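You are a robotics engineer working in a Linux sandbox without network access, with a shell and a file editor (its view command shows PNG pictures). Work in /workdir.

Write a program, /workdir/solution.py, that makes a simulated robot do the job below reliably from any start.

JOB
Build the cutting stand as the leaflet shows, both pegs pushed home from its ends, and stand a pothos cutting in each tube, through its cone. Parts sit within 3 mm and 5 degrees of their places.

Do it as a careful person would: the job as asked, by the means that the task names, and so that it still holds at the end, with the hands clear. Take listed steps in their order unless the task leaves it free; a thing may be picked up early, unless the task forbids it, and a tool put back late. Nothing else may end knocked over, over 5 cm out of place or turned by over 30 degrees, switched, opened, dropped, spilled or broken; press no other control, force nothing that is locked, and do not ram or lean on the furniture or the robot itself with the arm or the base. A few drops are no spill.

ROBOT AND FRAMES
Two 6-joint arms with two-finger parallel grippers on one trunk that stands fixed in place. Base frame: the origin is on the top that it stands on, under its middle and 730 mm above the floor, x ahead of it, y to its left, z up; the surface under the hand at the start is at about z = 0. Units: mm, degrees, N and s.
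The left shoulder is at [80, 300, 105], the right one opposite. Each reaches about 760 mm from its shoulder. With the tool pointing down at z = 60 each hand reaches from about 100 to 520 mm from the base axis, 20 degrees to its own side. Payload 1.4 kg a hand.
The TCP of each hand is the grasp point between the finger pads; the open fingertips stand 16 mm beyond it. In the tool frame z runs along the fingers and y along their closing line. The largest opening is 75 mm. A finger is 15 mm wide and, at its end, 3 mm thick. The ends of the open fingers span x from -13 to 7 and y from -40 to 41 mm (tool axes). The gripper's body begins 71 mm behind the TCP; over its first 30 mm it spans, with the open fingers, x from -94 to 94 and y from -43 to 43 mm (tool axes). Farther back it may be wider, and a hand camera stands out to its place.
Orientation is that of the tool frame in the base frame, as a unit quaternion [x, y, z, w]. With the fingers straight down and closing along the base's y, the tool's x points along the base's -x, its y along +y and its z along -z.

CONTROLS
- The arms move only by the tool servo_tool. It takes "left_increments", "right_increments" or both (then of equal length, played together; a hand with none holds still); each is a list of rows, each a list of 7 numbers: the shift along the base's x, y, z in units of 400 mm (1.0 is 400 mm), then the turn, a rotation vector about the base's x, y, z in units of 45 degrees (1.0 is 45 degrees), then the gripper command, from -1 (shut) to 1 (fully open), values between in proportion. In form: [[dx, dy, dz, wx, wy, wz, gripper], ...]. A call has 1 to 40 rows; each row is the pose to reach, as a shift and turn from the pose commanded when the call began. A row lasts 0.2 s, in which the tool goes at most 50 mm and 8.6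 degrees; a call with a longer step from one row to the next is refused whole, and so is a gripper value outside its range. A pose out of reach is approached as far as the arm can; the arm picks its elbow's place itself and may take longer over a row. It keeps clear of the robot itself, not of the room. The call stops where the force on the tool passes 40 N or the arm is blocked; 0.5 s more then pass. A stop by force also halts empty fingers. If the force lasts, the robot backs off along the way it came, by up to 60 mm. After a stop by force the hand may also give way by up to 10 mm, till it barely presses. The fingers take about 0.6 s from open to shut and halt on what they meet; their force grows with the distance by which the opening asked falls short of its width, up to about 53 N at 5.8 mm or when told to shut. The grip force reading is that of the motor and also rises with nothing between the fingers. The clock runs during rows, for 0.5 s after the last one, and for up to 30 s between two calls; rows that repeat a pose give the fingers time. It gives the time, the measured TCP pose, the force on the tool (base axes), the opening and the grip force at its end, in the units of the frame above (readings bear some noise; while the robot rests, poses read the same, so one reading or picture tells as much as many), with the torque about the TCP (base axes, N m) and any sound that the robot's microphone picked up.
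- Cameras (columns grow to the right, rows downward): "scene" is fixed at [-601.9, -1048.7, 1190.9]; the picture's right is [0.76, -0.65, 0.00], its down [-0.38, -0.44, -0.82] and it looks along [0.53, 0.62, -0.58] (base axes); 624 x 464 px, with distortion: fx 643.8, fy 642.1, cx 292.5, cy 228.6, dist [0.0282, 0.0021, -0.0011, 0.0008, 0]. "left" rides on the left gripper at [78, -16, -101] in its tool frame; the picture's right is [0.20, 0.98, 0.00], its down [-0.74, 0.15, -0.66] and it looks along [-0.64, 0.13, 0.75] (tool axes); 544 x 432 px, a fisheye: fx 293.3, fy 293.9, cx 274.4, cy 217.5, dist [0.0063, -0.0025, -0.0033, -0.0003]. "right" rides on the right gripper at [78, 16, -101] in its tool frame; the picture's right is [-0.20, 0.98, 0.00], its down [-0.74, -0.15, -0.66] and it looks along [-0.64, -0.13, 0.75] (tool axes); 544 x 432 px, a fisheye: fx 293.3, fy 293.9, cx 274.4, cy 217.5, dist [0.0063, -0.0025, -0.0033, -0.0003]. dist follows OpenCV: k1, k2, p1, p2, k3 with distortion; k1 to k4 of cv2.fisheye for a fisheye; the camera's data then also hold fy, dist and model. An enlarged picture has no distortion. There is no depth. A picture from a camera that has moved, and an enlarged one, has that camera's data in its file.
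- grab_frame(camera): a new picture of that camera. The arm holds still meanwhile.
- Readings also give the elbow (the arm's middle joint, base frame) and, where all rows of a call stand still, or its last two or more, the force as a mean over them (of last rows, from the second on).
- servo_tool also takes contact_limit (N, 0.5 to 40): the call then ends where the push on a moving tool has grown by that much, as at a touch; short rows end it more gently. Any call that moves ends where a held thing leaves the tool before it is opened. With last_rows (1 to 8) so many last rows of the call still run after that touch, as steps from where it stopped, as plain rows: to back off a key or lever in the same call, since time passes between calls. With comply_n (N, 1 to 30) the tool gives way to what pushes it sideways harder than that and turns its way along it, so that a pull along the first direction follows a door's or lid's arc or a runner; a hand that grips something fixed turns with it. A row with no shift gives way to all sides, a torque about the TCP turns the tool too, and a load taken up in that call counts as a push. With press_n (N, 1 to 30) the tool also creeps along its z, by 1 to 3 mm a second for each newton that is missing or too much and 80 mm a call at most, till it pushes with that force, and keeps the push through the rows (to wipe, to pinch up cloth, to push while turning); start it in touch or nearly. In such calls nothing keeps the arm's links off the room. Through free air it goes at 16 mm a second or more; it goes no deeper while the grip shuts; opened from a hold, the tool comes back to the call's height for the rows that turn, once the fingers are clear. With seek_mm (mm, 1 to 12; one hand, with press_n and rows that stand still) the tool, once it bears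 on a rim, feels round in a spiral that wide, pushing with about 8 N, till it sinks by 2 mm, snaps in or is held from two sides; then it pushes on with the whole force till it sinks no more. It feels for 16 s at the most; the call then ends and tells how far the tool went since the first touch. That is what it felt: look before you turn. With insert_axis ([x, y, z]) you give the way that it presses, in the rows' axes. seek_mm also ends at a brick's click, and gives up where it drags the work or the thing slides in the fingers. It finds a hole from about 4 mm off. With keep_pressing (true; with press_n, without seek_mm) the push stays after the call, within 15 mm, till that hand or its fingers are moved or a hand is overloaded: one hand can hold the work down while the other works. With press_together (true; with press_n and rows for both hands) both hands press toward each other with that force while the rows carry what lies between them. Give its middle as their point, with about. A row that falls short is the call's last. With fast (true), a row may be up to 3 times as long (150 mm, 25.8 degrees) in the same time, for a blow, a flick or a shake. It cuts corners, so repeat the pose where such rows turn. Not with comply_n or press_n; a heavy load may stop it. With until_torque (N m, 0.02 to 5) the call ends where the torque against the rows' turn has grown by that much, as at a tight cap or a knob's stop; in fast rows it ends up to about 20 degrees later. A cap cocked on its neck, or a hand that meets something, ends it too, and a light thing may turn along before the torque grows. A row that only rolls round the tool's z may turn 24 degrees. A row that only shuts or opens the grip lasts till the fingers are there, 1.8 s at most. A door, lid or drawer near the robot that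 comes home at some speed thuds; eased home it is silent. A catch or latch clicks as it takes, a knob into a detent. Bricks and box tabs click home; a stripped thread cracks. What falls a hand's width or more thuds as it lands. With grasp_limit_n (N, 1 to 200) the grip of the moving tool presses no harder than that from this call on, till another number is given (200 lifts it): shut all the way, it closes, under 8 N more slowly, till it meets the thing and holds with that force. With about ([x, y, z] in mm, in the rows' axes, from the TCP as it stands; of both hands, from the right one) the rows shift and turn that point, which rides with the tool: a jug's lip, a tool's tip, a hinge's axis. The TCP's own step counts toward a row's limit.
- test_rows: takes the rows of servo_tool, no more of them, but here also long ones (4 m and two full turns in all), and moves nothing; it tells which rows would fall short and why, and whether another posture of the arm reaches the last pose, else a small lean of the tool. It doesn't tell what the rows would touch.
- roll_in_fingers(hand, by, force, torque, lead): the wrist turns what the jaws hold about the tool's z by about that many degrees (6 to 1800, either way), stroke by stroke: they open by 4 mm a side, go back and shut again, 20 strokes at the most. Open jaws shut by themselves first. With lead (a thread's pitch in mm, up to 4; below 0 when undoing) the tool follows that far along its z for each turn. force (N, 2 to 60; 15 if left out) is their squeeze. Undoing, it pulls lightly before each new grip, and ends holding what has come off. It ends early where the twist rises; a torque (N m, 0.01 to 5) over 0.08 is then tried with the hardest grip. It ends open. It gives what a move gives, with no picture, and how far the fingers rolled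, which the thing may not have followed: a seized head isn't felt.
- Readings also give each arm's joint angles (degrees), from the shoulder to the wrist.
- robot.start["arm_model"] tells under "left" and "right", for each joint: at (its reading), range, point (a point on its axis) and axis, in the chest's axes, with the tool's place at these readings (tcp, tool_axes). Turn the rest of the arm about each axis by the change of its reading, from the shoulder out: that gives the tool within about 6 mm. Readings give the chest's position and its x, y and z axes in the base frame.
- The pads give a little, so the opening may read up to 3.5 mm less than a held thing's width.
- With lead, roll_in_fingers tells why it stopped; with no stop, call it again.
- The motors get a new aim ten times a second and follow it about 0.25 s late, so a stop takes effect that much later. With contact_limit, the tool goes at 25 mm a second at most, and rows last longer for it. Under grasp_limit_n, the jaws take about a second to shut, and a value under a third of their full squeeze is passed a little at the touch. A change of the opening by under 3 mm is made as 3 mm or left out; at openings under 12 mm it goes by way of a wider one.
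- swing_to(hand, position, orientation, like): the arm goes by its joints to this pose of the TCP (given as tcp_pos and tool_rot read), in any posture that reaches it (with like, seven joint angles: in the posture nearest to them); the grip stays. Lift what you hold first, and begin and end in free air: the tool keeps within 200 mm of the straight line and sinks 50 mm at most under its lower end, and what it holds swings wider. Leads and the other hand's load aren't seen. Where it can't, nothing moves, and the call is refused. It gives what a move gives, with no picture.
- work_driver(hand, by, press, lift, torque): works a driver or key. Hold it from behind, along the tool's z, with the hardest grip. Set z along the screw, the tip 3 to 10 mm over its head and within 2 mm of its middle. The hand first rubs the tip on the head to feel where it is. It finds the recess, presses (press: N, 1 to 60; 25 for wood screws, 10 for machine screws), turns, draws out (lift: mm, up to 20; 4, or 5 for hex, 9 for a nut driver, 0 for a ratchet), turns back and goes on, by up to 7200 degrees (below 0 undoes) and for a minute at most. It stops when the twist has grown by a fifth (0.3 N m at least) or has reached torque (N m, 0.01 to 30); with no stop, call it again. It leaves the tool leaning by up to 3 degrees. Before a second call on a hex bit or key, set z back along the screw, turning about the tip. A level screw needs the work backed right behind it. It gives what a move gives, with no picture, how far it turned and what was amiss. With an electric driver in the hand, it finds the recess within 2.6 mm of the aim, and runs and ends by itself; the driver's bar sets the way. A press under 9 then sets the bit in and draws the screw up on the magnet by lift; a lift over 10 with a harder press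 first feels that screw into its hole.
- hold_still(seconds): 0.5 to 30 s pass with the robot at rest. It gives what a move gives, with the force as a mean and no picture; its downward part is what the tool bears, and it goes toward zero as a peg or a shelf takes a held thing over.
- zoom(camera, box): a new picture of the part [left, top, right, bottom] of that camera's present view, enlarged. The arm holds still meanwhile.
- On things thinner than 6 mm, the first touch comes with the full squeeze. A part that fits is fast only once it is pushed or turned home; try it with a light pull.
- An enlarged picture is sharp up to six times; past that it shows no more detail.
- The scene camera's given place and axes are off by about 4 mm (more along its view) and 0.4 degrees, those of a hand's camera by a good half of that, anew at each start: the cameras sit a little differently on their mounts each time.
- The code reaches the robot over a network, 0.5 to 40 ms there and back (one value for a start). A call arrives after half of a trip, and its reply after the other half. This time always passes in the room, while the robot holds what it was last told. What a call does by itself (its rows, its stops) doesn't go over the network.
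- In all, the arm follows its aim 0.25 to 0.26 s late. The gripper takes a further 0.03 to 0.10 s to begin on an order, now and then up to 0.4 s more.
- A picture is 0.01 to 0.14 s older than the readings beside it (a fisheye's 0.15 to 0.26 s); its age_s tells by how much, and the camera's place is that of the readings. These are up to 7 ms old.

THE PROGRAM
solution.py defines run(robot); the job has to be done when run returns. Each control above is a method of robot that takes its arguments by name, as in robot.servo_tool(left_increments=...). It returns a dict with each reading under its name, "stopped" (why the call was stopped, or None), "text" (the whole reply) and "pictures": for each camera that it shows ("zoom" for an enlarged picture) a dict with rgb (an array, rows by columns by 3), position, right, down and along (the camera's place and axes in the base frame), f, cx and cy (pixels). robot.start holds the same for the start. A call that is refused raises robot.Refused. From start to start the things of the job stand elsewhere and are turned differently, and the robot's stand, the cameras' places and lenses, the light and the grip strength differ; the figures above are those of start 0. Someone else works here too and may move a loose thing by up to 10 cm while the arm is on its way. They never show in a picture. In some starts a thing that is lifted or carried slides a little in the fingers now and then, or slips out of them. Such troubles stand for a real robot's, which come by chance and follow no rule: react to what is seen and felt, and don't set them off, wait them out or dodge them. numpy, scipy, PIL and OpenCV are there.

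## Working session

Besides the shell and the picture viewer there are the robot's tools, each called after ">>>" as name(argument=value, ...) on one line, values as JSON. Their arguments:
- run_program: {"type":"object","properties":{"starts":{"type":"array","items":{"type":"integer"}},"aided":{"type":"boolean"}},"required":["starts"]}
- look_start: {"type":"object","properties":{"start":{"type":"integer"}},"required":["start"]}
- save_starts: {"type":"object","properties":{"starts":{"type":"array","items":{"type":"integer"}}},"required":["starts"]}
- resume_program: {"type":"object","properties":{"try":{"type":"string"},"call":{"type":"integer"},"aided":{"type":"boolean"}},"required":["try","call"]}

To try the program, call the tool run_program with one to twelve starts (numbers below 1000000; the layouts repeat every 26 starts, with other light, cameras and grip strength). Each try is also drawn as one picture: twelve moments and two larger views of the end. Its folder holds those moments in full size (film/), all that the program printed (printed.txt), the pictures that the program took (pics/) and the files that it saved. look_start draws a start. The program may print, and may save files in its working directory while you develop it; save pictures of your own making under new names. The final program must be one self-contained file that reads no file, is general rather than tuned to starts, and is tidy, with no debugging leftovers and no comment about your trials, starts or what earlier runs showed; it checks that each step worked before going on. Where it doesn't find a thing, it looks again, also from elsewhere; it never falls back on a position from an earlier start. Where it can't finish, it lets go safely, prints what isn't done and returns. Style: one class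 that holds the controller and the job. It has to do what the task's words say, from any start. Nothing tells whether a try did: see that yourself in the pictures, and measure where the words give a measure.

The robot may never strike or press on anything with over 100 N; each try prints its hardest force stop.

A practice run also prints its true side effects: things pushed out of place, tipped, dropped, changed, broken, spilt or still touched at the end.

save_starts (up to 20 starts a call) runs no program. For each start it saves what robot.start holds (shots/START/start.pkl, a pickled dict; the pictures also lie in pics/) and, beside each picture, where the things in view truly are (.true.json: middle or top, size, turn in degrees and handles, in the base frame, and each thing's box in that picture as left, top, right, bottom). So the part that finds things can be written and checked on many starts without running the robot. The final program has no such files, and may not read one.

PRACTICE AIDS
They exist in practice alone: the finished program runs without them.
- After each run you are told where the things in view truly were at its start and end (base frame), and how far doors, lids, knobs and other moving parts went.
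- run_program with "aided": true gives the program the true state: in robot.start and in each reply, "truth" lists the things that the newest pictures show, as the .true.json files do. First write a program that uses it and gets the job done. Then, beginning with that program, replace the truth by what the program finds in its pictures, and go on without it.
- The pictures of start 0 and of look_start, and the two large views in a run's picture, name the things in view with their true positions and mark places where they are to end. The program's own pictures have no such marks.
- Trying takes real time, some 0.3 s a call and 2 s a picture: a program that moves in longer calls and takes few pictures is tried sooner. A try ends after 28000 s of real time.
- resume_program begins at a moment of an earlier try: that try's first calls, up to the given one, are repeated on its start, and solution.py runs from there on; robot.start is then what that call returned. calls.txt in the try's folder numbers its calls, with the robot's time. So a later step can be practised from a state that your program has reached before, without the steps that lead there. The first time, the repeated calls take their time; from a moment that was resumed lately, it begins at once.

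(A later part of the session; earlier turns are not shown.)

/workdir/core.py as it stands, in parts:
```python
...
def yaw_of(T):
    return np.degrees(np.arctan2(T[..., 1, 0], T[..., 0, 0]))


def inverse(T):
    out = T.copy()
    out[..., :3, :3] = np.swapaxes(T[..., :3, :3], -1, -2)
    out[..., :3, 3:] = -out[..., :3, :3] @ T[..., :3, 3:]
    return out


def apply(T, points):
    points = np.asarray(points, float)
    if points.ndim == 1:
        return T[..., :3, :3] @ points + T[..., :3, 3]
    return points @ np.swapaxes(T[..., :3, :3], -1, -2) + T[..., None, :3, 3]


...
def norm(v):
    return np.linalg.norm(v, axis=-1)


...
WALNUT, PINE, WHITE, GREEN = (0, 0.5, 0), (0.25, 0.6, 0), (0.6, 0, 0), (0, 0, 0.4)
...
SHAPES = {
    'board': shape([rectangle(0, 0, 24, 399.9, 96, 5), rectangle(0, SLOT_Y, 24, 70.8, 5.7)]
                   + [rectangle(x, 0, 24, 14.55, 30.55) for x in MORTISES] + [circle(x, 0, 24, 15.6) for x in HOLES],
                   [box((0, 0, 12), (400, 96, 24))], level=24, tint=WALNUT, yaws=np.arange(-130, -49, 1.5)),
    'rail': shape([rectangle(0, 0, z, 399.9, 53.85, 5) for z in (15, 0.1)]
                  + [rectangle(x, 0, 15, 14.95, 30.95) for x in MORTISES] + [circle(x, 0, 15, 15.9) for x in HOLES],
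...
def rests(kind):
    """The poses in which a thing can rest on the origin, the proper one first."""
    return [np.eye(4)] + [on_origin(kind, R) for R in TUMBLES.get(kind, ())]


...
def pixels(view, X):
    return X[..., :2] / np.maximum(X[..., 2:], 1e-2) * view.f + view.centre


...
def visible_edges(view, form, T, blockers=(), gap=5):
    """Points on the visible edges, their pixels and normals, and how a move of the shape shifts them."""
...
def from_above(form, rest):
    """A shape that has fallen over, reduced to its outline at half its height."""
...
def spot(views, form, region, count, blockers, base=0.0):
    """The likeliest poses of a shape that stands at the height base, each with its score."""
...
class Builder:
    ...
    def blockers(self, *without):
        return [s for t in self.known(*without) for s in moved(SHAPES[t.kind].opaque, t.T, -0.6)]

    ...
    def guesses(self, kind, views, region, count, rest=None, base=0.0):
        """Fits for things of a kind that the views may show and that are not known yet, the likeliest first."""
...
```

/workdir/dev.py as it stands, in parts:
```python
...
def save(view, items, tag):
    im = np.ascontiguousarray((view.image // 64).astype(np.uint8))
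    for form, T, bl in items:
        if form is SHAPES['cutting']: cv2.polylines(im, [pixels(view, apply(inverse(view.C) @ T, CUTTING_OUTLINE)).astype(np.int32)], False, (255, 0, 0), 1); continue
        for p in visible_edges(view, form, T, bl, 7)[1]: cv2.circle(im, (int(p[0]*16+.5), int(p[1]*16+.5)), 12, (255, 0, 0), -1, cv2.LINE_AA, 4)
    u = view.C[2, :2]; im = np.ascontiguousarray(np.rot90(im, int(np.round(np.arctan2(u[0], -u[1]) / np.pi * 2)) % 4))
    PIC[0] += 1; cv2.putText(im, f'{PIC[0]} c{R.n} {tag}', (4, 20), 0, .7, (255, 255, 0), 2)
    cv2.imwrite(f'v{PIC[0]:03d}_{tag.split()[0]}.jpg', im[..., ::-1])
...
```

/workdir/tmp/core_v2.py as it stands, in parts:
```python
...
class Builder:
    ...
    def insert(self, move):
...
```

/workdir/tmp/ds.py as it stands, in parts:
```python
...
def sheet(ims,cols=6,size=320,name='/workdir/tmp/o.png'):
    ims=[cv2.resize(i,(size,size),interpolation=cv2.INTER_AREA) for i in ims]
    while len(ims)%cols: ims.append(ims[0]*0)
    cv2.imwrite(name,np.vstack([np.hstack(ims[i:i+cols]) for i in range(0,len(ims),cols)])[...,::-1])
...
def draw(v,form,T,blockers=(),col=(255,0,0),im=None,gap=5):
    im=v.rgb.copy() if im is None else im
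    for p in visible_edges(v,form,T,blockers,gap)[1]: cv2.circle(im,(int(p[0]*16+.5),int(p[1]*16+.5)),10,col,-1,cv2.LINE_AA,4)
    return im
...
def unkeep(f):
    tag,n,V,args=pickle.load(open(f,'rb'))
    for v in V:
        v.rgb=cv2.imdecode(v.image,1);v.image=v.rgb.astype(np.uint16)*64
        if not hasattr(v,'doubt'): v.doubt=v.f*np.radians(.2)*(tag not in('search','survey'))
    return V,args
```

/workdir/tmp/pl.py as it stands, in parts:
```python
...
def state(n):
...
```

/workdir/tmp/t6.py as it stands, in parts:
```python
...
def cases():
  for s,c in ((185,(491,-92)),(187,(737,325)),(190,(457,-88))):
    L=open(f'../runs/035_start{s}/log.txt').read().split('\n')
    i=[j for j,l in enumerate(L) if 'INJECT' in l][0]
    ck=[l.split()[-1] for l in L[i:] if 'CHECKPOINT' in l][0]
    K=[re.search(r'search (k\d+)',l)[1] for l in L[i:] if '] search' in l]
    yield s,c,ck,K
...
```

```bash
cd /workdir && sed -n 2112,2186p core.py; ls tmp | head -100; cat tmp/t6.py
```

```text
    def line_up(self, move, *aim):
        """Brings the held part, in free air, exactly before its seat."""
        self.follow(move.hand, self.aim_at_seat(move, *np.transpose([aim])), 40)
        foot = apply(inverse(self.to_tool(move)), ENTRIES[move.thing.kind].foot)
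        self.settle(move.hand, self.tool(move.hand, self.aim_at_seat(move, *aim)), 1.2, foot)

    def feel_in(self, move, error):
        """Sets the held part on the rim of its seat and slides it to where it drops in."""
        hand, way = move.hand, ENTRIES[move.thing.kind]
        rim, (x, y) = way.depth, way.slides[0, :2] + error
        self.line_up(move, rim + 10, x, y, 1)
        path = [(rim + 10, x, y, 1, 0, 0, 0), (rim - 1, x, y, 1, 0, 0, 0)]
        for gap, (dx, dy, push_x, push_y) in zip(np.linspace(rim - 1, rim - 3, len(way.slides)), way.slides):
            path.append((gap, dx + error[0], dy + error[1], 1, push_x, push_y, way.push))
        path.append((rim - 6, 0, 0, 0.3, 0, 0, way.push / 2))
        self.follow(hand, self.aim_at_seat(move, *np.transpose(path)), way.speed)
        self.wiggle(hand, self.aim_at_seat(move, rim - 7, push=way.push / 2))
        return self.left_to_go(move) < rim - 4

    def push_in(self, move):
        """Works a part that has found its seat in all the way, with more force where it sticks."""
        hand, kind, way = move.hand, move.thing.kind, ENTRIES[move.thing.kind]
        gaps = np.linspace(way.depth - 7, way.last, int(np.ceil((way.depth - 7 - way.last) / 20)) + 1)
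        for start, goal in zip(gaps, gaps[1:]):
            self.wiggle(hand, self.aim_at_seat(move, np.linspace(start, goal, len(GENTLE))))
            for push in way.push * np.array([1, 2]):
                if self.left_to_go(move) > goal + (4 if goal > way.last else 1.5) or (goal == 0 and push == way.push):
                    self.wiggle(hand, self.aim_at_seat(move, max(goal, self.left_to_go(move) - 3), push=push))
            if kind == 'rail':
                self.check_grip(hand)
        return self.left_to_go(move) < {'rail': 10, 'peg': 23}.get(kind, 3)

    def stir(self, move, goal):
        """Stirs a round part, under a light push, until it has sunk as far as the goal."""
        way = ENTRIES[move.thing.kind]
        for k in range(13):
            x, y = min(k * 1.5, 2 + k / 4) * np.array([np.cos(1.3 * k), np.sin(1.3 * k)])
            self.wiggle(move.hand, self.aim_at_seat(move, max(goal, self.left_to_go(move) - 3), x, y, 0, x / 6, y / 6, way.push), GENTLE[5:])
            if self.left_to_go(move) < goal + way.leeway[0] - 0.5:
                return True
        return False

    def lower_in(self, move, error):
        """Lowers a round part into its seat. A tube that is through the rail is never drawn back, as it could lift the rail."""
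        hand, way, tube = move.hand, ENTRIES[move.thing.kind], move.thing.kind == 'tube'
        gaps = [way.depth + 8] + [way.depth - 8] * tube + [way.last]
        self.line_up(move, gaps[0], *error)
        for start, goal in zip(gaps, gaps[1:]):
            self.follow(hand, self.aim_at_seat(move, np.linspace(start, goal, 8)), 25)
            if not self.stir(move, goal) and not (tube and self.left_to_go(move) < way.depth - 20):
                return False
        self.wiggle(hand, self.aim_at_seat(move, max(way.last, self.left_to_go(move) - 3), push=way.push / 2), GENTLE[7:])
        return True

    def back_out(self, move):
        """Draws the held part out of its seat, if it is in or at it."""
        if move.seat is not None:
            (gap, aside), hover = self.offset(move.thing, move.seat), ENTRIES[move.thing.kind].depth + 12
            if gap < hover - 3 and aside < 40:
                out = (self.board.T @ move.seat @ ENTRIES[move.thing.kind].frame)[:3, 2]
                self.glide(move.hand, shift(*(hover - gap) * out) @ self.tool(move.hand), 25)

    def mount(self, move):
        kind, way = move.thing.kind, ENTRIES[move.thing.kind]
        for attempt in range(8):
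            self.sight_seat(move, kind == 'rail' or attempt % 3 == 2)
            error = self.rng.normal(size=2) * min(attempt / 2, 1.2)
            if self.feel_in(move, error) and self.push_in(move) if len(way.slides) else self.lower_in(move, error):
                return self.release(move, self.before_seat(kind, move.seat, self.left_to_go(move) if kind == 'peg' else 0) @ move.turn)
            self.back_out(move)
        raise RuntimeError(f'the {kind} does not go into its seat')

    def stir_home(self, tube):
        """Takes hold of a tube that stands in its hole but beside its dimple, and stirs it in."""
a.png
a.txt
all.sh
b.png
b.txt
c1.py
cal1.pkl
cal1.py
cal1b.pkl
cal1b.py
cal2.py
cone.pkl
cone.py
cone2.pkl
cone2.py
cone3.py
cone4.py
core_v1.py
core_v2.py
core_v3.py
core_v4.py
core_v5.py
core_v6.py
core_v7.py
core_v8.py
cs.py
ct.py
d1.py
d2.py
d3.py
d4.py
dbg.py
ds.py
e1.py
e2.py
e3.py
ed.py
fall.py
fall.txt
fd.py
fr.py
g.py
gr.py
head.py
held_tubes.pkl
kin0.py
m0.png
m12.png
m18.png
m24.png
m6.png
mix.npy
mkst.py
mkst2.py
o.png
o1.png
o2.png
ov.py
p1.txt
patch.py
pl.py
plan_all.txt
rs.py
s1.py
seats.py
show.py
st
summ.py
t.py
t1.py
t2.py
t3.py
t4.py
t5.py
t6.py
t7.py
t8.py
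t9.py
tail.py
ts.py
why.py
why2.py
from pl import *
import re
def cases():
  for s,c in ((185,(491,-92)),(187,(737,325)),(190,(457,-88))):
    L=open(f'../runs/035_start{s}/log.txt').read().split('\n')
    i=[j for j,l in enumerate(L) if 'INJECT' in l][0]
    ck=[l.split()[-1] for l in L[i:] if 'CHECKPOINT' in l][0]
    K=[re.search(r'search (k\d+)',l)[1] for l in L[i:] if '] search' in l]
    yield s,c,ck,K
if __name__=='__main__':
  ims=[]
  for s,c,ck,K in cases():
    b=state(ck);t=[t for t in b.things if t.lost][0]
    for k in K[:3]:
        V,(serial,region)=unkeep(f'../runs/035_start{s}/{k}.pkl')
        reg=(np.array(c)-130)//2*2,(np.array(c)+130)//2*2
        ch=overhead(V,15,reg,b.blockers())
        im=np.clip(np.exp(ch[...,:1]+ch[...,1:2]*np.array([.5,0,-.5])+ch[...,2:3]*np.array([-.3,.7,-.3]))*1.8,0,255).astype(np.uint8)[::-1,::-1]
        ims.append(np.ascontiguousarray(im))
        if k==K[1]: ims.append(np.repeat(np.clip(norm(ch[...,3:])*400,0,255).astype(np.uint8)[::-1,::-1,None],3,2))
        print(s,k,len(V),[round(float(shows(v,np.array([[*c,15.]]),b.blockers())[0])) for v in V])
  ims=[cv2.resize(i,(390,390),interpolation=cv2.INTER_CUBIC) for i in ims];sheet(ims,4,390)
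```

```bash
cd /workdir/tmp && cat pl.py ds.py && cat t7.py t8.py t9.py | head -120
```

```text
import time,os
os.environ['OMP_NUM_THREADS']='1'
from ds import *
np.set_printoptions(precision=1)
def state(n):
    F=[f'/workdir/tmp/st/{n}.pkl'] if '_' not in str(n) else glob.glob(f'/workdir/state/{n}*')
    b=Builder.__new__(Builder);b.__dict__.update(pickle.load(open(F[0],'rb'))[1]);b.measured=lambda t:True;b.searching=False
    for t in b.things:
        t.moves=getattr(t,'moves',0);t.lost=getattr(t,'lost',False)
        if t.kind=='cutting': t.T=shift(z=max(2.7-apply(t.T,CUTTING_OUTLINE[:2])[:,2].min(),0))@t.T
    if not hasattr(b,'tabletop'): b.tabletop=np.vstack([grid((60,),(-330,330)),corners(b.solids(b.things))[:,:2]])
    for a in b.arms.values(): a.bearing=np.zeros(6)
    return b
def desc(b,m):
    if m is None: return 'NONE'
    G=m.grip;f=[i for i,p in enumerate(GRIPS[m.thing.kind]) if p is m.part][0]
    return f"{m.thing.kind[:3]}{m.thing.serial}({m.thing.T[0,3]:.0f},{m.thing.T[1,3]:.0f}) {m.hand[0]}{f} c{m.cost:.0f} L{np.degrees(np.arccos(-G[2,2])):.0f}"+('' if m.seat is not None else '>({:.0f},{:.0f})'.format(*m.leave.stations[0][:2,3]))
def draw_map(b,name='/workdir/tmp/o.png',k=1):
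    im=np.full((800*k,1600*k,3),255,np.uint8)
    def px(P): return np.c_[(800-P[:,1])*k,(760-P[:,0])*k].astype(np.int32)
    for a in b.arms.values(): cv2.circle(im,tuple(px(a.foot[None,:3,3])[0].tolist()),50*k,(0,0,0),1)
    for t in b.things:
        for s in b.solids([t]): cv2.polylines(im,[cv2.convexHull(px(corners([s])))],True,(0,140,0) if t.kind=='cutting' else (0,0,200),1)
        cv2.putText(im,f'{t.kind[:2]}{t.serial}',tuple(px(t.T[None,:3,3])[0].tolist()),0,.5*k,(200,0,0))
    if name: cv2.imwrite(name,im)
    return im
def simulate(n,verbose=False,b=None):
    b=b or state(n);t0=time.time();out=[];worst=0
    for kind,seats in STEPS.items():
        for it in range(len(seats)+8):
            free=b.free_seats(kind)
            if not free or not b.loose(kind): break
            t1=time.time();m=b.next_move(kind,free);worst=max(worst,time.time()-t1)
            if not m: pickle.dump((0,{k:v for k,v in b.__dict__.items() if k!='measured'}),open(f'/workdir/tmp/st/{n}s.pkl','wb'));return out+[f'STUCK {kind} '+str([(t.serial,t.T[:3,3].round().tolist()) for t in b.loose(kind)])],b
            if verbose or m.seat is None or m.cost>FAIR_COST: out.append(desc(b,m))
            t=m.thing
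            if m.seat is None:
                t.T=shift(*b.rng.normal(size=2)*2,-2.3*(t.kind=='cutting'))@m.leave.stations[0]@m.turn;t.host=None;t.moves+=1
            else:
                t.T=b.board.T@m.seat@m.turn;t.seat=m.seat;t.host=b.board
                if kind=='cutting': t.T=t.T@shift(z=92)@turn('x',-7)@shift(z=-92)
        else: return out+['LOOP '+kind],b
    return out+[f'ok {time.time()-t0:.0f}s worst {worst:.0f}s'],b
if __name__=='__main__':
    for n in sys.argv[1:]:
        if n!='-v': print(n,' | '.join(simulate(n,'-v' in sys.argv)[0]),flush=True)
import sys,pickle,cv2,numpy as np,glob
sys.path.insert(0,'/workdir')
from core import *
np.set_printoptions(precision=2,suppress=True,linewidth=170)
def load(n,run=None):
    f=sorted(glob.glob(f'/workdir/runs/{run or "*"}_start{n}/data.pkl'))[-1]
    d=pickle.load(open(f,'rb'));V=[]
    for t,v in d['views']:
        rgb=cv2.imdecode(v['rgb'],1)
        w=make_view(dict(rgb=rgb,f=v['f'],cx=v['centre'][0],cy=v['centre'][1]),v['C'],v['blockers']);w.tag=t;w.rgb=rgb;V.append(w)
    d['views']=V
    t=[t for t in d['truth'] if 'board' in t['name']][0]
    d['fix']=d['board']@inverse(flat(*t['centre'][:2],t['yaw']))
    for t in d['truth']: t['T']=d['fix']@flat(*t['centre'][:2],t['yaw'])
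    return d
def sheet(ims,cols=6,size=320,name='/workdir/tmp/o.png'):
    ims=[cv2.resize(i,(size,size),interpolation=cv2.INTER_AREA) for i in ims]
    while len(ims)%cols: ims.append(ims[0]*0)
    cv2.imwrite(name,np.vstack([np.hstack(ims[i:i+cols]) for i in range(0,len(ims),cols)])[...,::-1])
def upright(v):
    "picture turned so that up is up"
    u=v.C[2,:2];k=int(np.round(np.arctan2(u[0],-u[1])/np.pi*2))%4
    return np.ascontiguousarray(np.rot90(v.rgb,k))
def draw(v,form,T,blockers=(),col=(255,0,0),im=None,gap=5):
    im=v.rgb.copy() if im is None else im
    for p in visible_edges(v,form,T,blockers,gap)[1]: cv2.circle(im,(int(p[0]*16+.5),int(p[1]*16+.5)),10,col,-1,cv2.LINE_AA,4)
    return im
def rect(v,T,ur,vr,s=6,g=10):
    "plane z=0 of T; u right, v up"
    u=np.arange(ur[0],ur[1],1/s);w=np.arange(vr[1],vr[0],-1/s)
    P=np.stack(list(np.meshgrid(u,w))+[np.zeros((len(w),len(u)))],-1)
    im=sample(v.rgb,pixels(v,apply(inverse(v.C)@T,P))).copy()
    im=(255*(im/255.)**0.7).astype(np.uint8)
    if g:
        o=im.copy()
        for x in np.arange(np.ceil(ur[0]/g)*g,ur[1],g):
            o[:,int((x-ur[0])*s+.5)]=(0,255,255);cv2.putText(im,str(int(x)),(int((x-ur[0])*s)+2,12),0,.4,(255,255,0))
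        for y in np.arange(np.floor(vr[1]/g)*g,vr[0],-g):
            o[min(int((vr[1]-y)*s+.5),len(o)-1)]=(0,255,255);cv2.putText(im,str(int(y)),(2,int((vr[1]-y)*s)-2),0,.4,(255,255,0))
        im=cv2.addWeighted(im,.7,o,.3,0)
    return im
def cuboid(c,s,trim=1.5):
    c,h=np.array(c,float),np.array(s)/2;out=[]
    for k in range(3):
        for p in grid(*[(0,) if j==k else(-1,1) for j in range(3)]):
            e=np.eye(3)[k];out.append(line(c+(p-e)*h,c+(p+e)*h,trim))
    return np.vstack(out)
from scipy.spatial import cKDTree
def pfit(V,Ts,fn,p,ps,cam=(1.5,1.5,1.5,.3,.3,.3),reaches=(10,8,6,4,4,3,3,2,2),blockers=()):
    p0=p=np.array(p,float);ps=np.array(ps,float);n=len(p);Ts=list(Ts);T0=list(Ts)
    for reach in reaches:
        f=fn(p);fs=[fn(p+1e-4*e) for e in np.eye(n)];A=[];B=[];W=[]
        for k,(v,T) in enumerate(zip(V,Ts)):
            pts,uv,nr,J=visible_edges(v,f,T,blockers,3)
            if not len(pts): continue
            eye=apply(inverse(T),v.C[:3,3]);o=outline(f,eye)[:,:3];i=cKDTree(o).query(pts)[1]
            D=[]
            for g in fs:
                o2=outline(g,eye)[:,:3];j=cKDTree(o2).query(pts)[1];dd=(o2[j]-pts)/1e-4;dd[norm(dd)>10]=0;D.append((dd*J[:,:3]).sum(1))
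            off,cl=nearest_edges(v,uv,nr,reach);M=np.zeros((len(pts),n+6*len(V)));M[:,:n]=np.array(D).T;M[:,n+6*k:n+6*k+6]=J
            A.append(M);B.append(off);W.append(cl)
        A,B,W=np.vstack(A),np.hstack(B),np.hstack(W);pr=1/np.r_[ps,np.tile(cam,len(V))]**2*4;x=np.zeros(len(pr))
        st=np.r_[p-p0,np.hstack([untwist(inverse(a)@b) for a,b in zip(T0,Ts)])]
        for sc in(.6,.36,.24):
            w=W/(1+((B-A@x)/max(sc*reach,.6))**2)**2;H=A.T@(A*w[:,None])+np.diag(pr);x=np.linalg.solve(H,A.T@(w*B)-pr*st)
        p=p+x[:n];Ts=[T@twist(x[n+6*k:n+6*k+6]) for k,T in enumerate(Ts)]
    print('p',p,'\nsd',np.sqrt(np.diag(np.linalg.inv(H))[:n])*2,'share',((abs(B-A@x)<1)&(W>0)).mean())
    return p,Ts
def unkeep(f):
    tag,n,V,args=pickle.load(open(f,'rb'))
    for v in V:
        v.rgb=cv2.imdecode(v.image,1);v.image=v.rgb.astype(np.uint16)*64
        if not hasattr(v,'doubt'): v.doubt=v.f*np.radians(.2)*(tag not in('search','survey'))
    return V,args
from ds import *
D=pickle.load(open('held_tubes.pkl','rb'));o=[]
for f,lean in D:
    V,(name,tool,grip,doubt,bl,res)=unkeep(f)
    r=locate_held(V[0],SHAPES['tube'],tool,grip,6,HELD['tube'],bl);d=untwist(r.T@inverse(grip));o.append([r.share,*d])
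    if abs(d[4])>1.2 or r.share<.55 or norm(d[:3])>2: print(f[8:],lean,round(r.share,2),d,untwist(res@inverse(grip)))
print(np.mean(o,0),np.std(o,0))
from pl import *
import re
s=182
L=open(f'../runs/035_start{s}/log.txt').read().split('\n')
i=[j for j,l in enumerate(L) if 'INJECT' in l][0]
b=state([l.split()[-1] for l in L[i:] if 'CHECKPOINT' in l][0]);t=[t for t in b.things if t.lost][0];ims=[]
for kk in (135,144):
    V,args=unkeep(f'../runs/035_start{s}/k{kk:03d}.pkl');b.put(b.board,args[-1]);seat=b.board.T@STEPS['tube'][0]
    r=locate_along(V,SHAPES['tube'],seat,np.array([0,0,83.]),5,b.blockers(t))
    best=(0,)
    for x,y in grid(span(6,1.5),span(6,1.5)):
        S=seat@shift(z=75)@turn('x',x)@turn('y',y)@shift(z=-69.5)
        q=fit(V,SHAPES['tube'],S,S,SEATED,b.blockers(t))
        if q.share>best[0]: best=(q.share,q.T)
    print(r.share,best[0],untwist(inverse(seat)@best[1]))
    for v in V:
        im=draw(v,SHAPES['tube'],best[1],b.blockers(t));c=pixels(v,apply(inverse(v.C)@seat,(0,0,55.)));c=np.clip(c,150,394).astype(int)
        ims.append(im[c[1]-150:c[1]+150,c[0]-150:c[0]+150])
sheet(ims,3,520)
from ds import *
import re,time
o=[];t0=time.time()
for f in sorted(glob.glob('../runs/03[25]_*/log.txt')):
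    for l in open(f):
        m=re.search(r'locate_along tube 1 pic (\d+)',l)
        if m:
            V,(name,T,spread,bl,res)=unkeep(f[:-7]+f'k{int(m[1]):03d}.pkl')
            r=locate_along(V,SHAPES['tube'],T,np.array([0,0,83.]),8,bl);d=untwist(inverse(T)@r.T);o.append([r.share,*d])
            if abs(d).max()>1.5: print(f[8:],m[1],round(r.share,2),d)
print(len(o),np.mean(o,0),np.std(o,0),(time.time()-t0)/len(o))
```

```bash
cd /workdir/tmp && time python3 t6.py
```

```text
185 k127 10 [0, 1, 0, 1, 0, 0, 1, 0, 1, 0]
185 k152 19 [0, 1, 0, 1, 0, 0, 1, 0, 1, 0, 1, 0, 0, 1, 1, 1, 0, 0, 0]
185 k177 44 [0, 1, 0, 1, 0, 0, 1, 0, 1, 0, 1, 0, 0, 1, 1, 1, 0, 0, 0, 0, 0, 0, 0, 0, 0, 0, 0, 0, 0, 0, 0, 0, 0, 0, 0, 0, 0, 0, 0, 0, 0, 0, 0, 0]
187 k118 10 [1, 0, 1, 1, 1, 1, 1, 1, 0, 1]
187 k125 19 [1, 0, 1, 1, 1, 1, 1, 1, 0, 1, 1, 1, 0, 1, 1, 1, 0, 0, 0]
187 k144 44 [1, 0, 1, 1, 1, 1, 1, 1, 0, 1, 1, 1, 0, 1, 1, 1, 0, 0, 0, 0, 0, 0, 0, 0, 0, 0, 0, 0, 0, 0, 0, 0, 0, 0, 0, 0, 0, 1, 1, 1, 0, 0, 0, 0]
190 k137 10 [0, 0, 0, 1, 1, 1, 1, 0, 0, 1]
190 k156 19 [0, 0, 0, 1, 1, 1, 1, 0, 0, 1, 0, 1, 0, 1, 0, 0, 0, 0, 1]
190 k175 44 [0, 0, 0, 1, 1, 1, 1, 0, 0, 1, 0, 1, 0, 1, 0, 0, 0, 0, 1, 0, 0, 0, 0, 0, 0, 0, 0, 1, 0, 1, 0, 0, 0, 0, 0, 1, 0, 0, 0, 0, 0, 0, 0, 0]
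real	0m14.030s
user	0m13.633s
sys	0m0.268s
```

View /workdir/tmp/o.png

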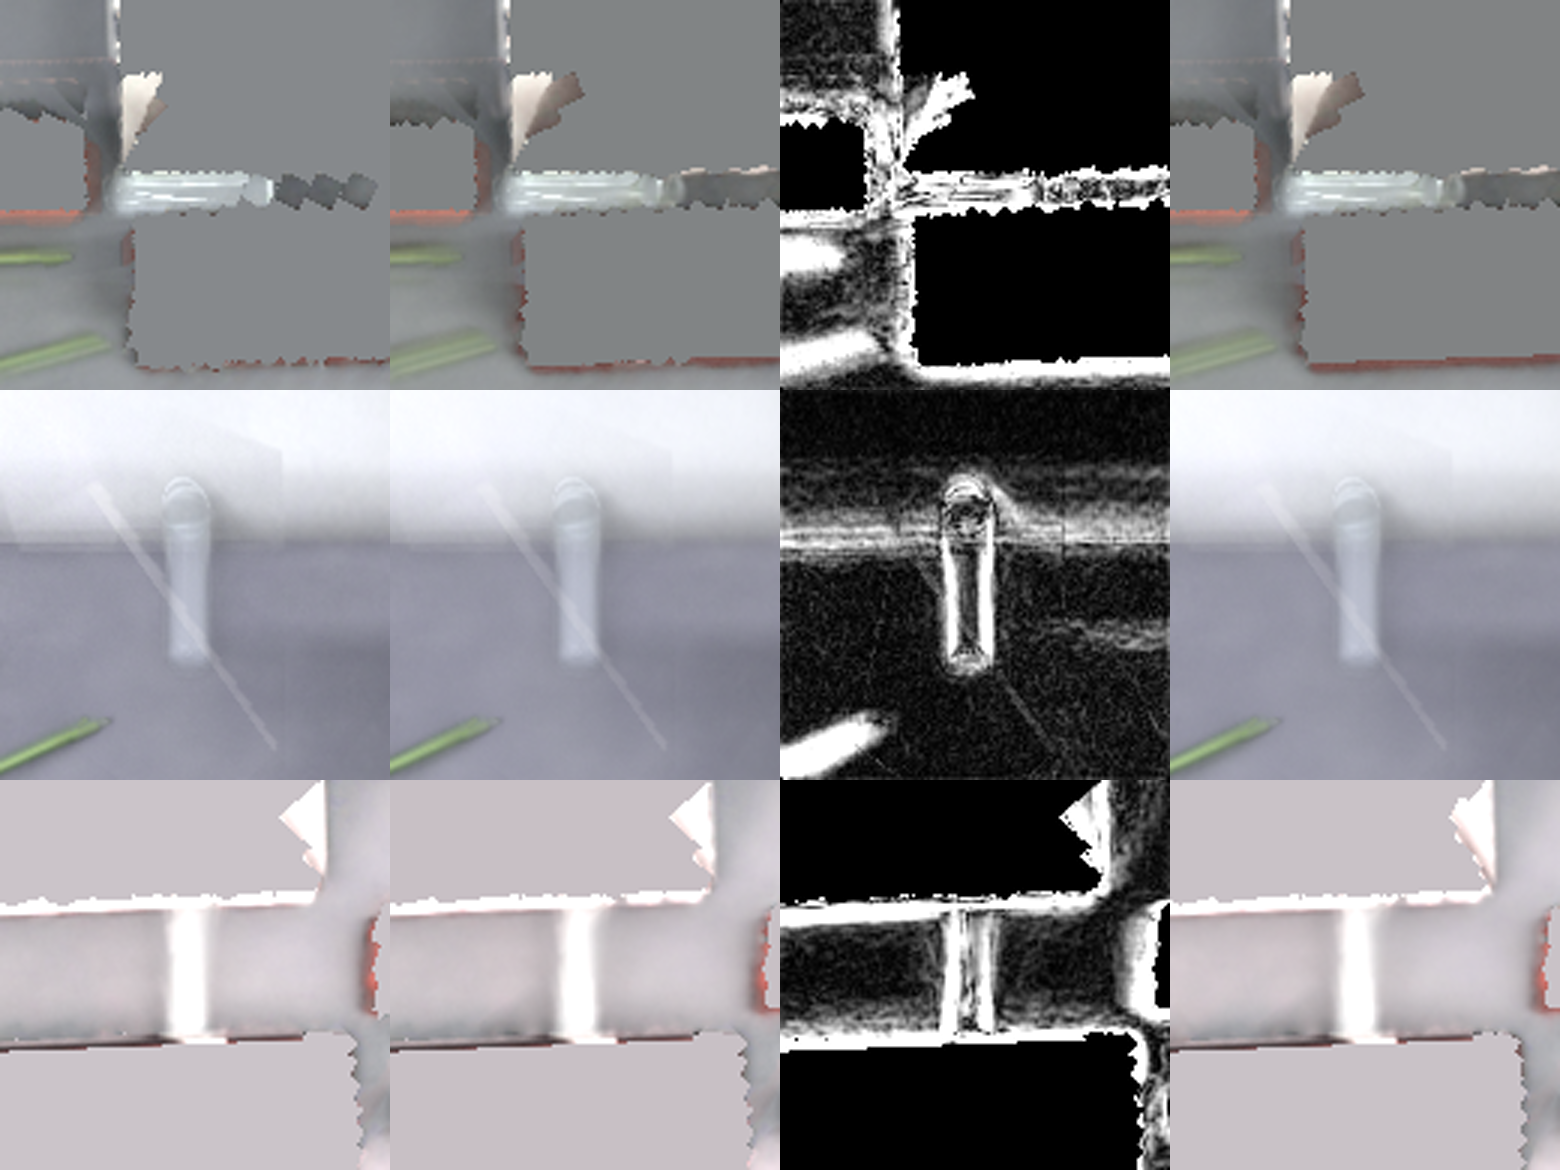

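```bash
cd /workdir/tmp && cat > u1.py <<'E'
from t6 import *
import core
for s,c,ck,K in cases():
    b=state(ck);t=[t for t in b.things if t.lost][0]
    for k in K[:2]:
        V,(serial,region)=unkeep(f'../runs/035_start{s}/{k}.pkl')
        for tint in (None,(0.15,0,0),(0.25,0,0)):
            form=from_above(SHAPES['tube'],rests('tube')[1]);form.tint=tint
            r=spot(V,form,region,4,b.blockers())
            print(s,k,tint,[(T[:2,3].round().tolist(),round(yaw_of(T)),round(float(sc),2)) for T,sc in r])
    print(c,region)
E
python3 u1.py
```

```text
185 k127 None [([458.0, 116.0], 88, 0.6), ([458.0, 64.0], 88, 0.56), ([344.0, 122.0], -88, 0.46), ([458.0, 14.0], -88, 0.39)]
185 k127 (0.15, 0, 0) [([496.0, -92.0], -88, 0.52), ([594.0, -52.0], 8, 0.38), ([544.0, -58.0], -176, 0.34), ([492.0, -42.0], 96, 0.25)]
185 k127 (0.25, 0, 0) [([496.0, -92.0], -88, 0.52), ([594.0, -52.0], 8, 0.23), ([538.0, -60.0], 0, 0.23), ([526.0, 32.0], 88, 0.15)]
185 k152 None [([458.0, 96.0], 88, 0.57), ([458.0, 46.0], -88, 0.52), ([456.0, 146.0], -88, 0.41), ([706.0, -78.0], -88, 0.4)]
185 k152 (0.15, 0, 0) [([674.0, -88.0], -88, 0.53), ([634.0, -52.0], 0, 0.53), ([496.0, -90.0], -88, 0.53), ([522.0, 32.0], -88, 0.39)]
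185 k152 (0.25, 0, 0) [([674.0, -88.0], -88, 0.53), ([496.0, -90.0], -88, 0.53), ([634.0, -52.0], 0, 0.37), ([572.0, -56.0], -176, 0.25)]
(491, -92) (array([ 214., -306.]), array([773.8, 256. ]))
187 k118 None [([740.0, 328.0], 176, 0.39), ([624.0, 472.0], -64, 0.33), ([608.0, 424.0], -64, 0.3), ([748.0, 394.0], -88, 0.28)]
187 k118 (0.15, 0, 0) [([724.0, 326.0], -176, 0.43), ([794.0, 250.0], -96, 0.39), ([792.0, 192.0], -88, 0.32), ([776.0, 330.0], 0, 0.3)]
187 k118 (0.25, 0, 0) [([724.0, 326.0], -176, 0.26), ([794.0, 250.0], -96, 0.23), ([792.0, 192.0], -88, 0.19), ([776.0, 330.0], 0, 0.18)]
187 k125 None [([680.0, 62.0], -88, 0.43), ([738.0, 326.0], -176, 0.39), ([680.0, 126.0], -88, 0.39), ([514.0, 326.0], 88, 0.37)]
187 k125 (0.15, 0, 0) [([492.0, 118.0], -88, 0.54), ([528.0, 156.0], 0, 0.52), ([650.0, 122.0], -88, 0.48), ([612.0, 160.0], 0, 0.46)]
187 k125 (0.25, 0, 0) [([650.0, 122.0], -88, 0.38), ([528.0, 156.0], 0, 0.36), ([492.0, 118.0], -88, 0.32), ([650.0, 54.0], 88, 0.29)]
(737, 325) (array([374.,  54.]), array([800. , 604.6]))
190 k137 None [([504.0, 104.0], 88, 0.57), ([506.0, 54.0], -88, 0.5), ([424.0, -18.0], -88, 0.42), ([448.0, -86.0], 176, 0.39)]
190 k137 (0.15, 0, 0) [([504.0, 104.0], 88, 0.81), ([506.0, 54.0], -88, 0.73), ([448.0, -86.0], 176, 0.59), ([506.0, 0.0], 88, 0.58)]
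190 k137 (0.25, 0, 0) [([506.0, 104.0], -88, 0.78), ([506.0, 54.0], -88, 0.55), ([466.0, -88.0], 176, 0.47), ([502.0, -8.0], -96, 0.43)]
190 k156 None [([424.0, -18.0], -88, 0.42), ([466.0, -88.0], 176, 0.41), ([482.0, -22.0], -88, 0.37), ([392.0, 26.0], -88, 0.37)]
190 k156 (0.15, 0, 0) [([466.0, -88.0], 176, 0.61), ([504.0, 192.0], -88, 0.54), ([506.0, 142.0], -88, 0.48), ([512.0, -12.0], -88, 0.48)]
190 k156 (0.25, 0, 0) [([466.0, -88.0], 176, 0.51), ([504.0, 188.0], -88, 0.34), ([512.0, -12.0], -88, 0.29), ([506.0, 138.0], -88, 0.28)]
(457, -88) (array([  74., -308.]), array([638.5, 254.9]))
```

```bash
cd /workdir/tmp && python3 - <<'E'
import sys
sys.path.insert(0,'/workdir/tmp'); from ed import Ed
e=Ed()
e.rep("solids, level=level, tint=form.tint, yaws=np.arange(0, 360, 8))","solids, level=level, tint=form.tint or GLASS, yaws=np.arange(0, 360, 8))")
e.rep("WALNUT, PINE, WHITE, GREEN = (0, 0.5, 0), (0.25, 0.6, 0), (0.6, 0, 0), (0, 0, 0.4)","WALNUT, PINE, WHITE, GREEN, GLASS = (0, 0.5, 0), (0.25, 0.6, 0), (0.6, 0, 0), (0, 0, 0.4), (0.2, 0, 0)")
e.save()
E
cat > u2.py <<'E'
from t6 import *
ims=[]
for s,c,ck,K in cases():
    b=state(ck);t=[t for t in b.things if t.lost][0]
    for k in K[:2]:
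        V,(serial,region)=unkeep(f'../runs/035_start{s}/{k}.pkl')
        G=[g for rest in [None]+rests('tube')[1:] for g in b.guesses('tube',V,region,1,rest,0)]
        print(s,k,[(apply(g.T,(0,0,52)).round().tolist(),round(g.T[2,2],2),round(g.share,2),g.count) for g in G])
    g=min(G,key=lambda g:norm(apply(g.T,(0,0,52))[:2]-c))
    best=sorted(V, key=lambda v: -len(visible_edges(v, SHAPES['tube'], g.T, b.blockers())[0]))[:4]
    for v in best:
        im=draw(v,SHAPES['tube'],g.T,b.blockers());p=np.clip(pixels(v,apply(inverse(v.C)@g.T,(0,0,52.))),90,454).astype(int);ims.append(im[p[1]-90:p[1]+90,p[0]-90:p[0]+90])
sheet(ims,4,390)
E
time python3 u2.py
```

```text
185 k127 [([377.0, -132.0, 52.0], np.float64(1.0), np.float64(0.28), 143), ([490.0, -91.0, 14.0], np.float64(-0.0), np.float64(0.55), 341)]
185 k152 [([380.0, -253.0, 52.0], np.float64(1.0), np.float64(0.34), 235), ([672.0, -88.0, 15.0], np.float64(0.03), np.float64(0.36), 54), ([490.0, -91.0, 14.0], np.float64(-0.0), np.float64(0.53), 345)]
187 k118 [([732.0, 327.0, 16.0], np.float64(-0.01), np.float64(0.34), 337), ([796.0, 252.0, 12.0], np.float64(-0.05), np.float64(0.22), 104), ([788.0, 188.0, 10.0], np.float64(-0.03), np.float64(0.35), 122), ([774.0, 328.0, 15.0], np.float64(-0.01), np.float64(0.18), 144)]
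187 k125 [([647.0, 124.0, 16.0], np.float64(0.07), np.float64(0.43), 61), ([648.0, 53.0, 15.0], np.float64(-0.01), np.float64(0.78), 7)]
190 k137 [([463.0, -87.0, 13.0], np.float64(-0.08), np.float64(0.53), 172)]
190 k156 [([466.0, -87.0, 15.0], np.float64(-0.02), np.float64(0.4), 156), ([510.0, 65.0, 16.0], np.float64(0.02), np.float64(0.54), 117)]
real	0m24.317s
user	0m24.059s
sys	0m0.244s
```

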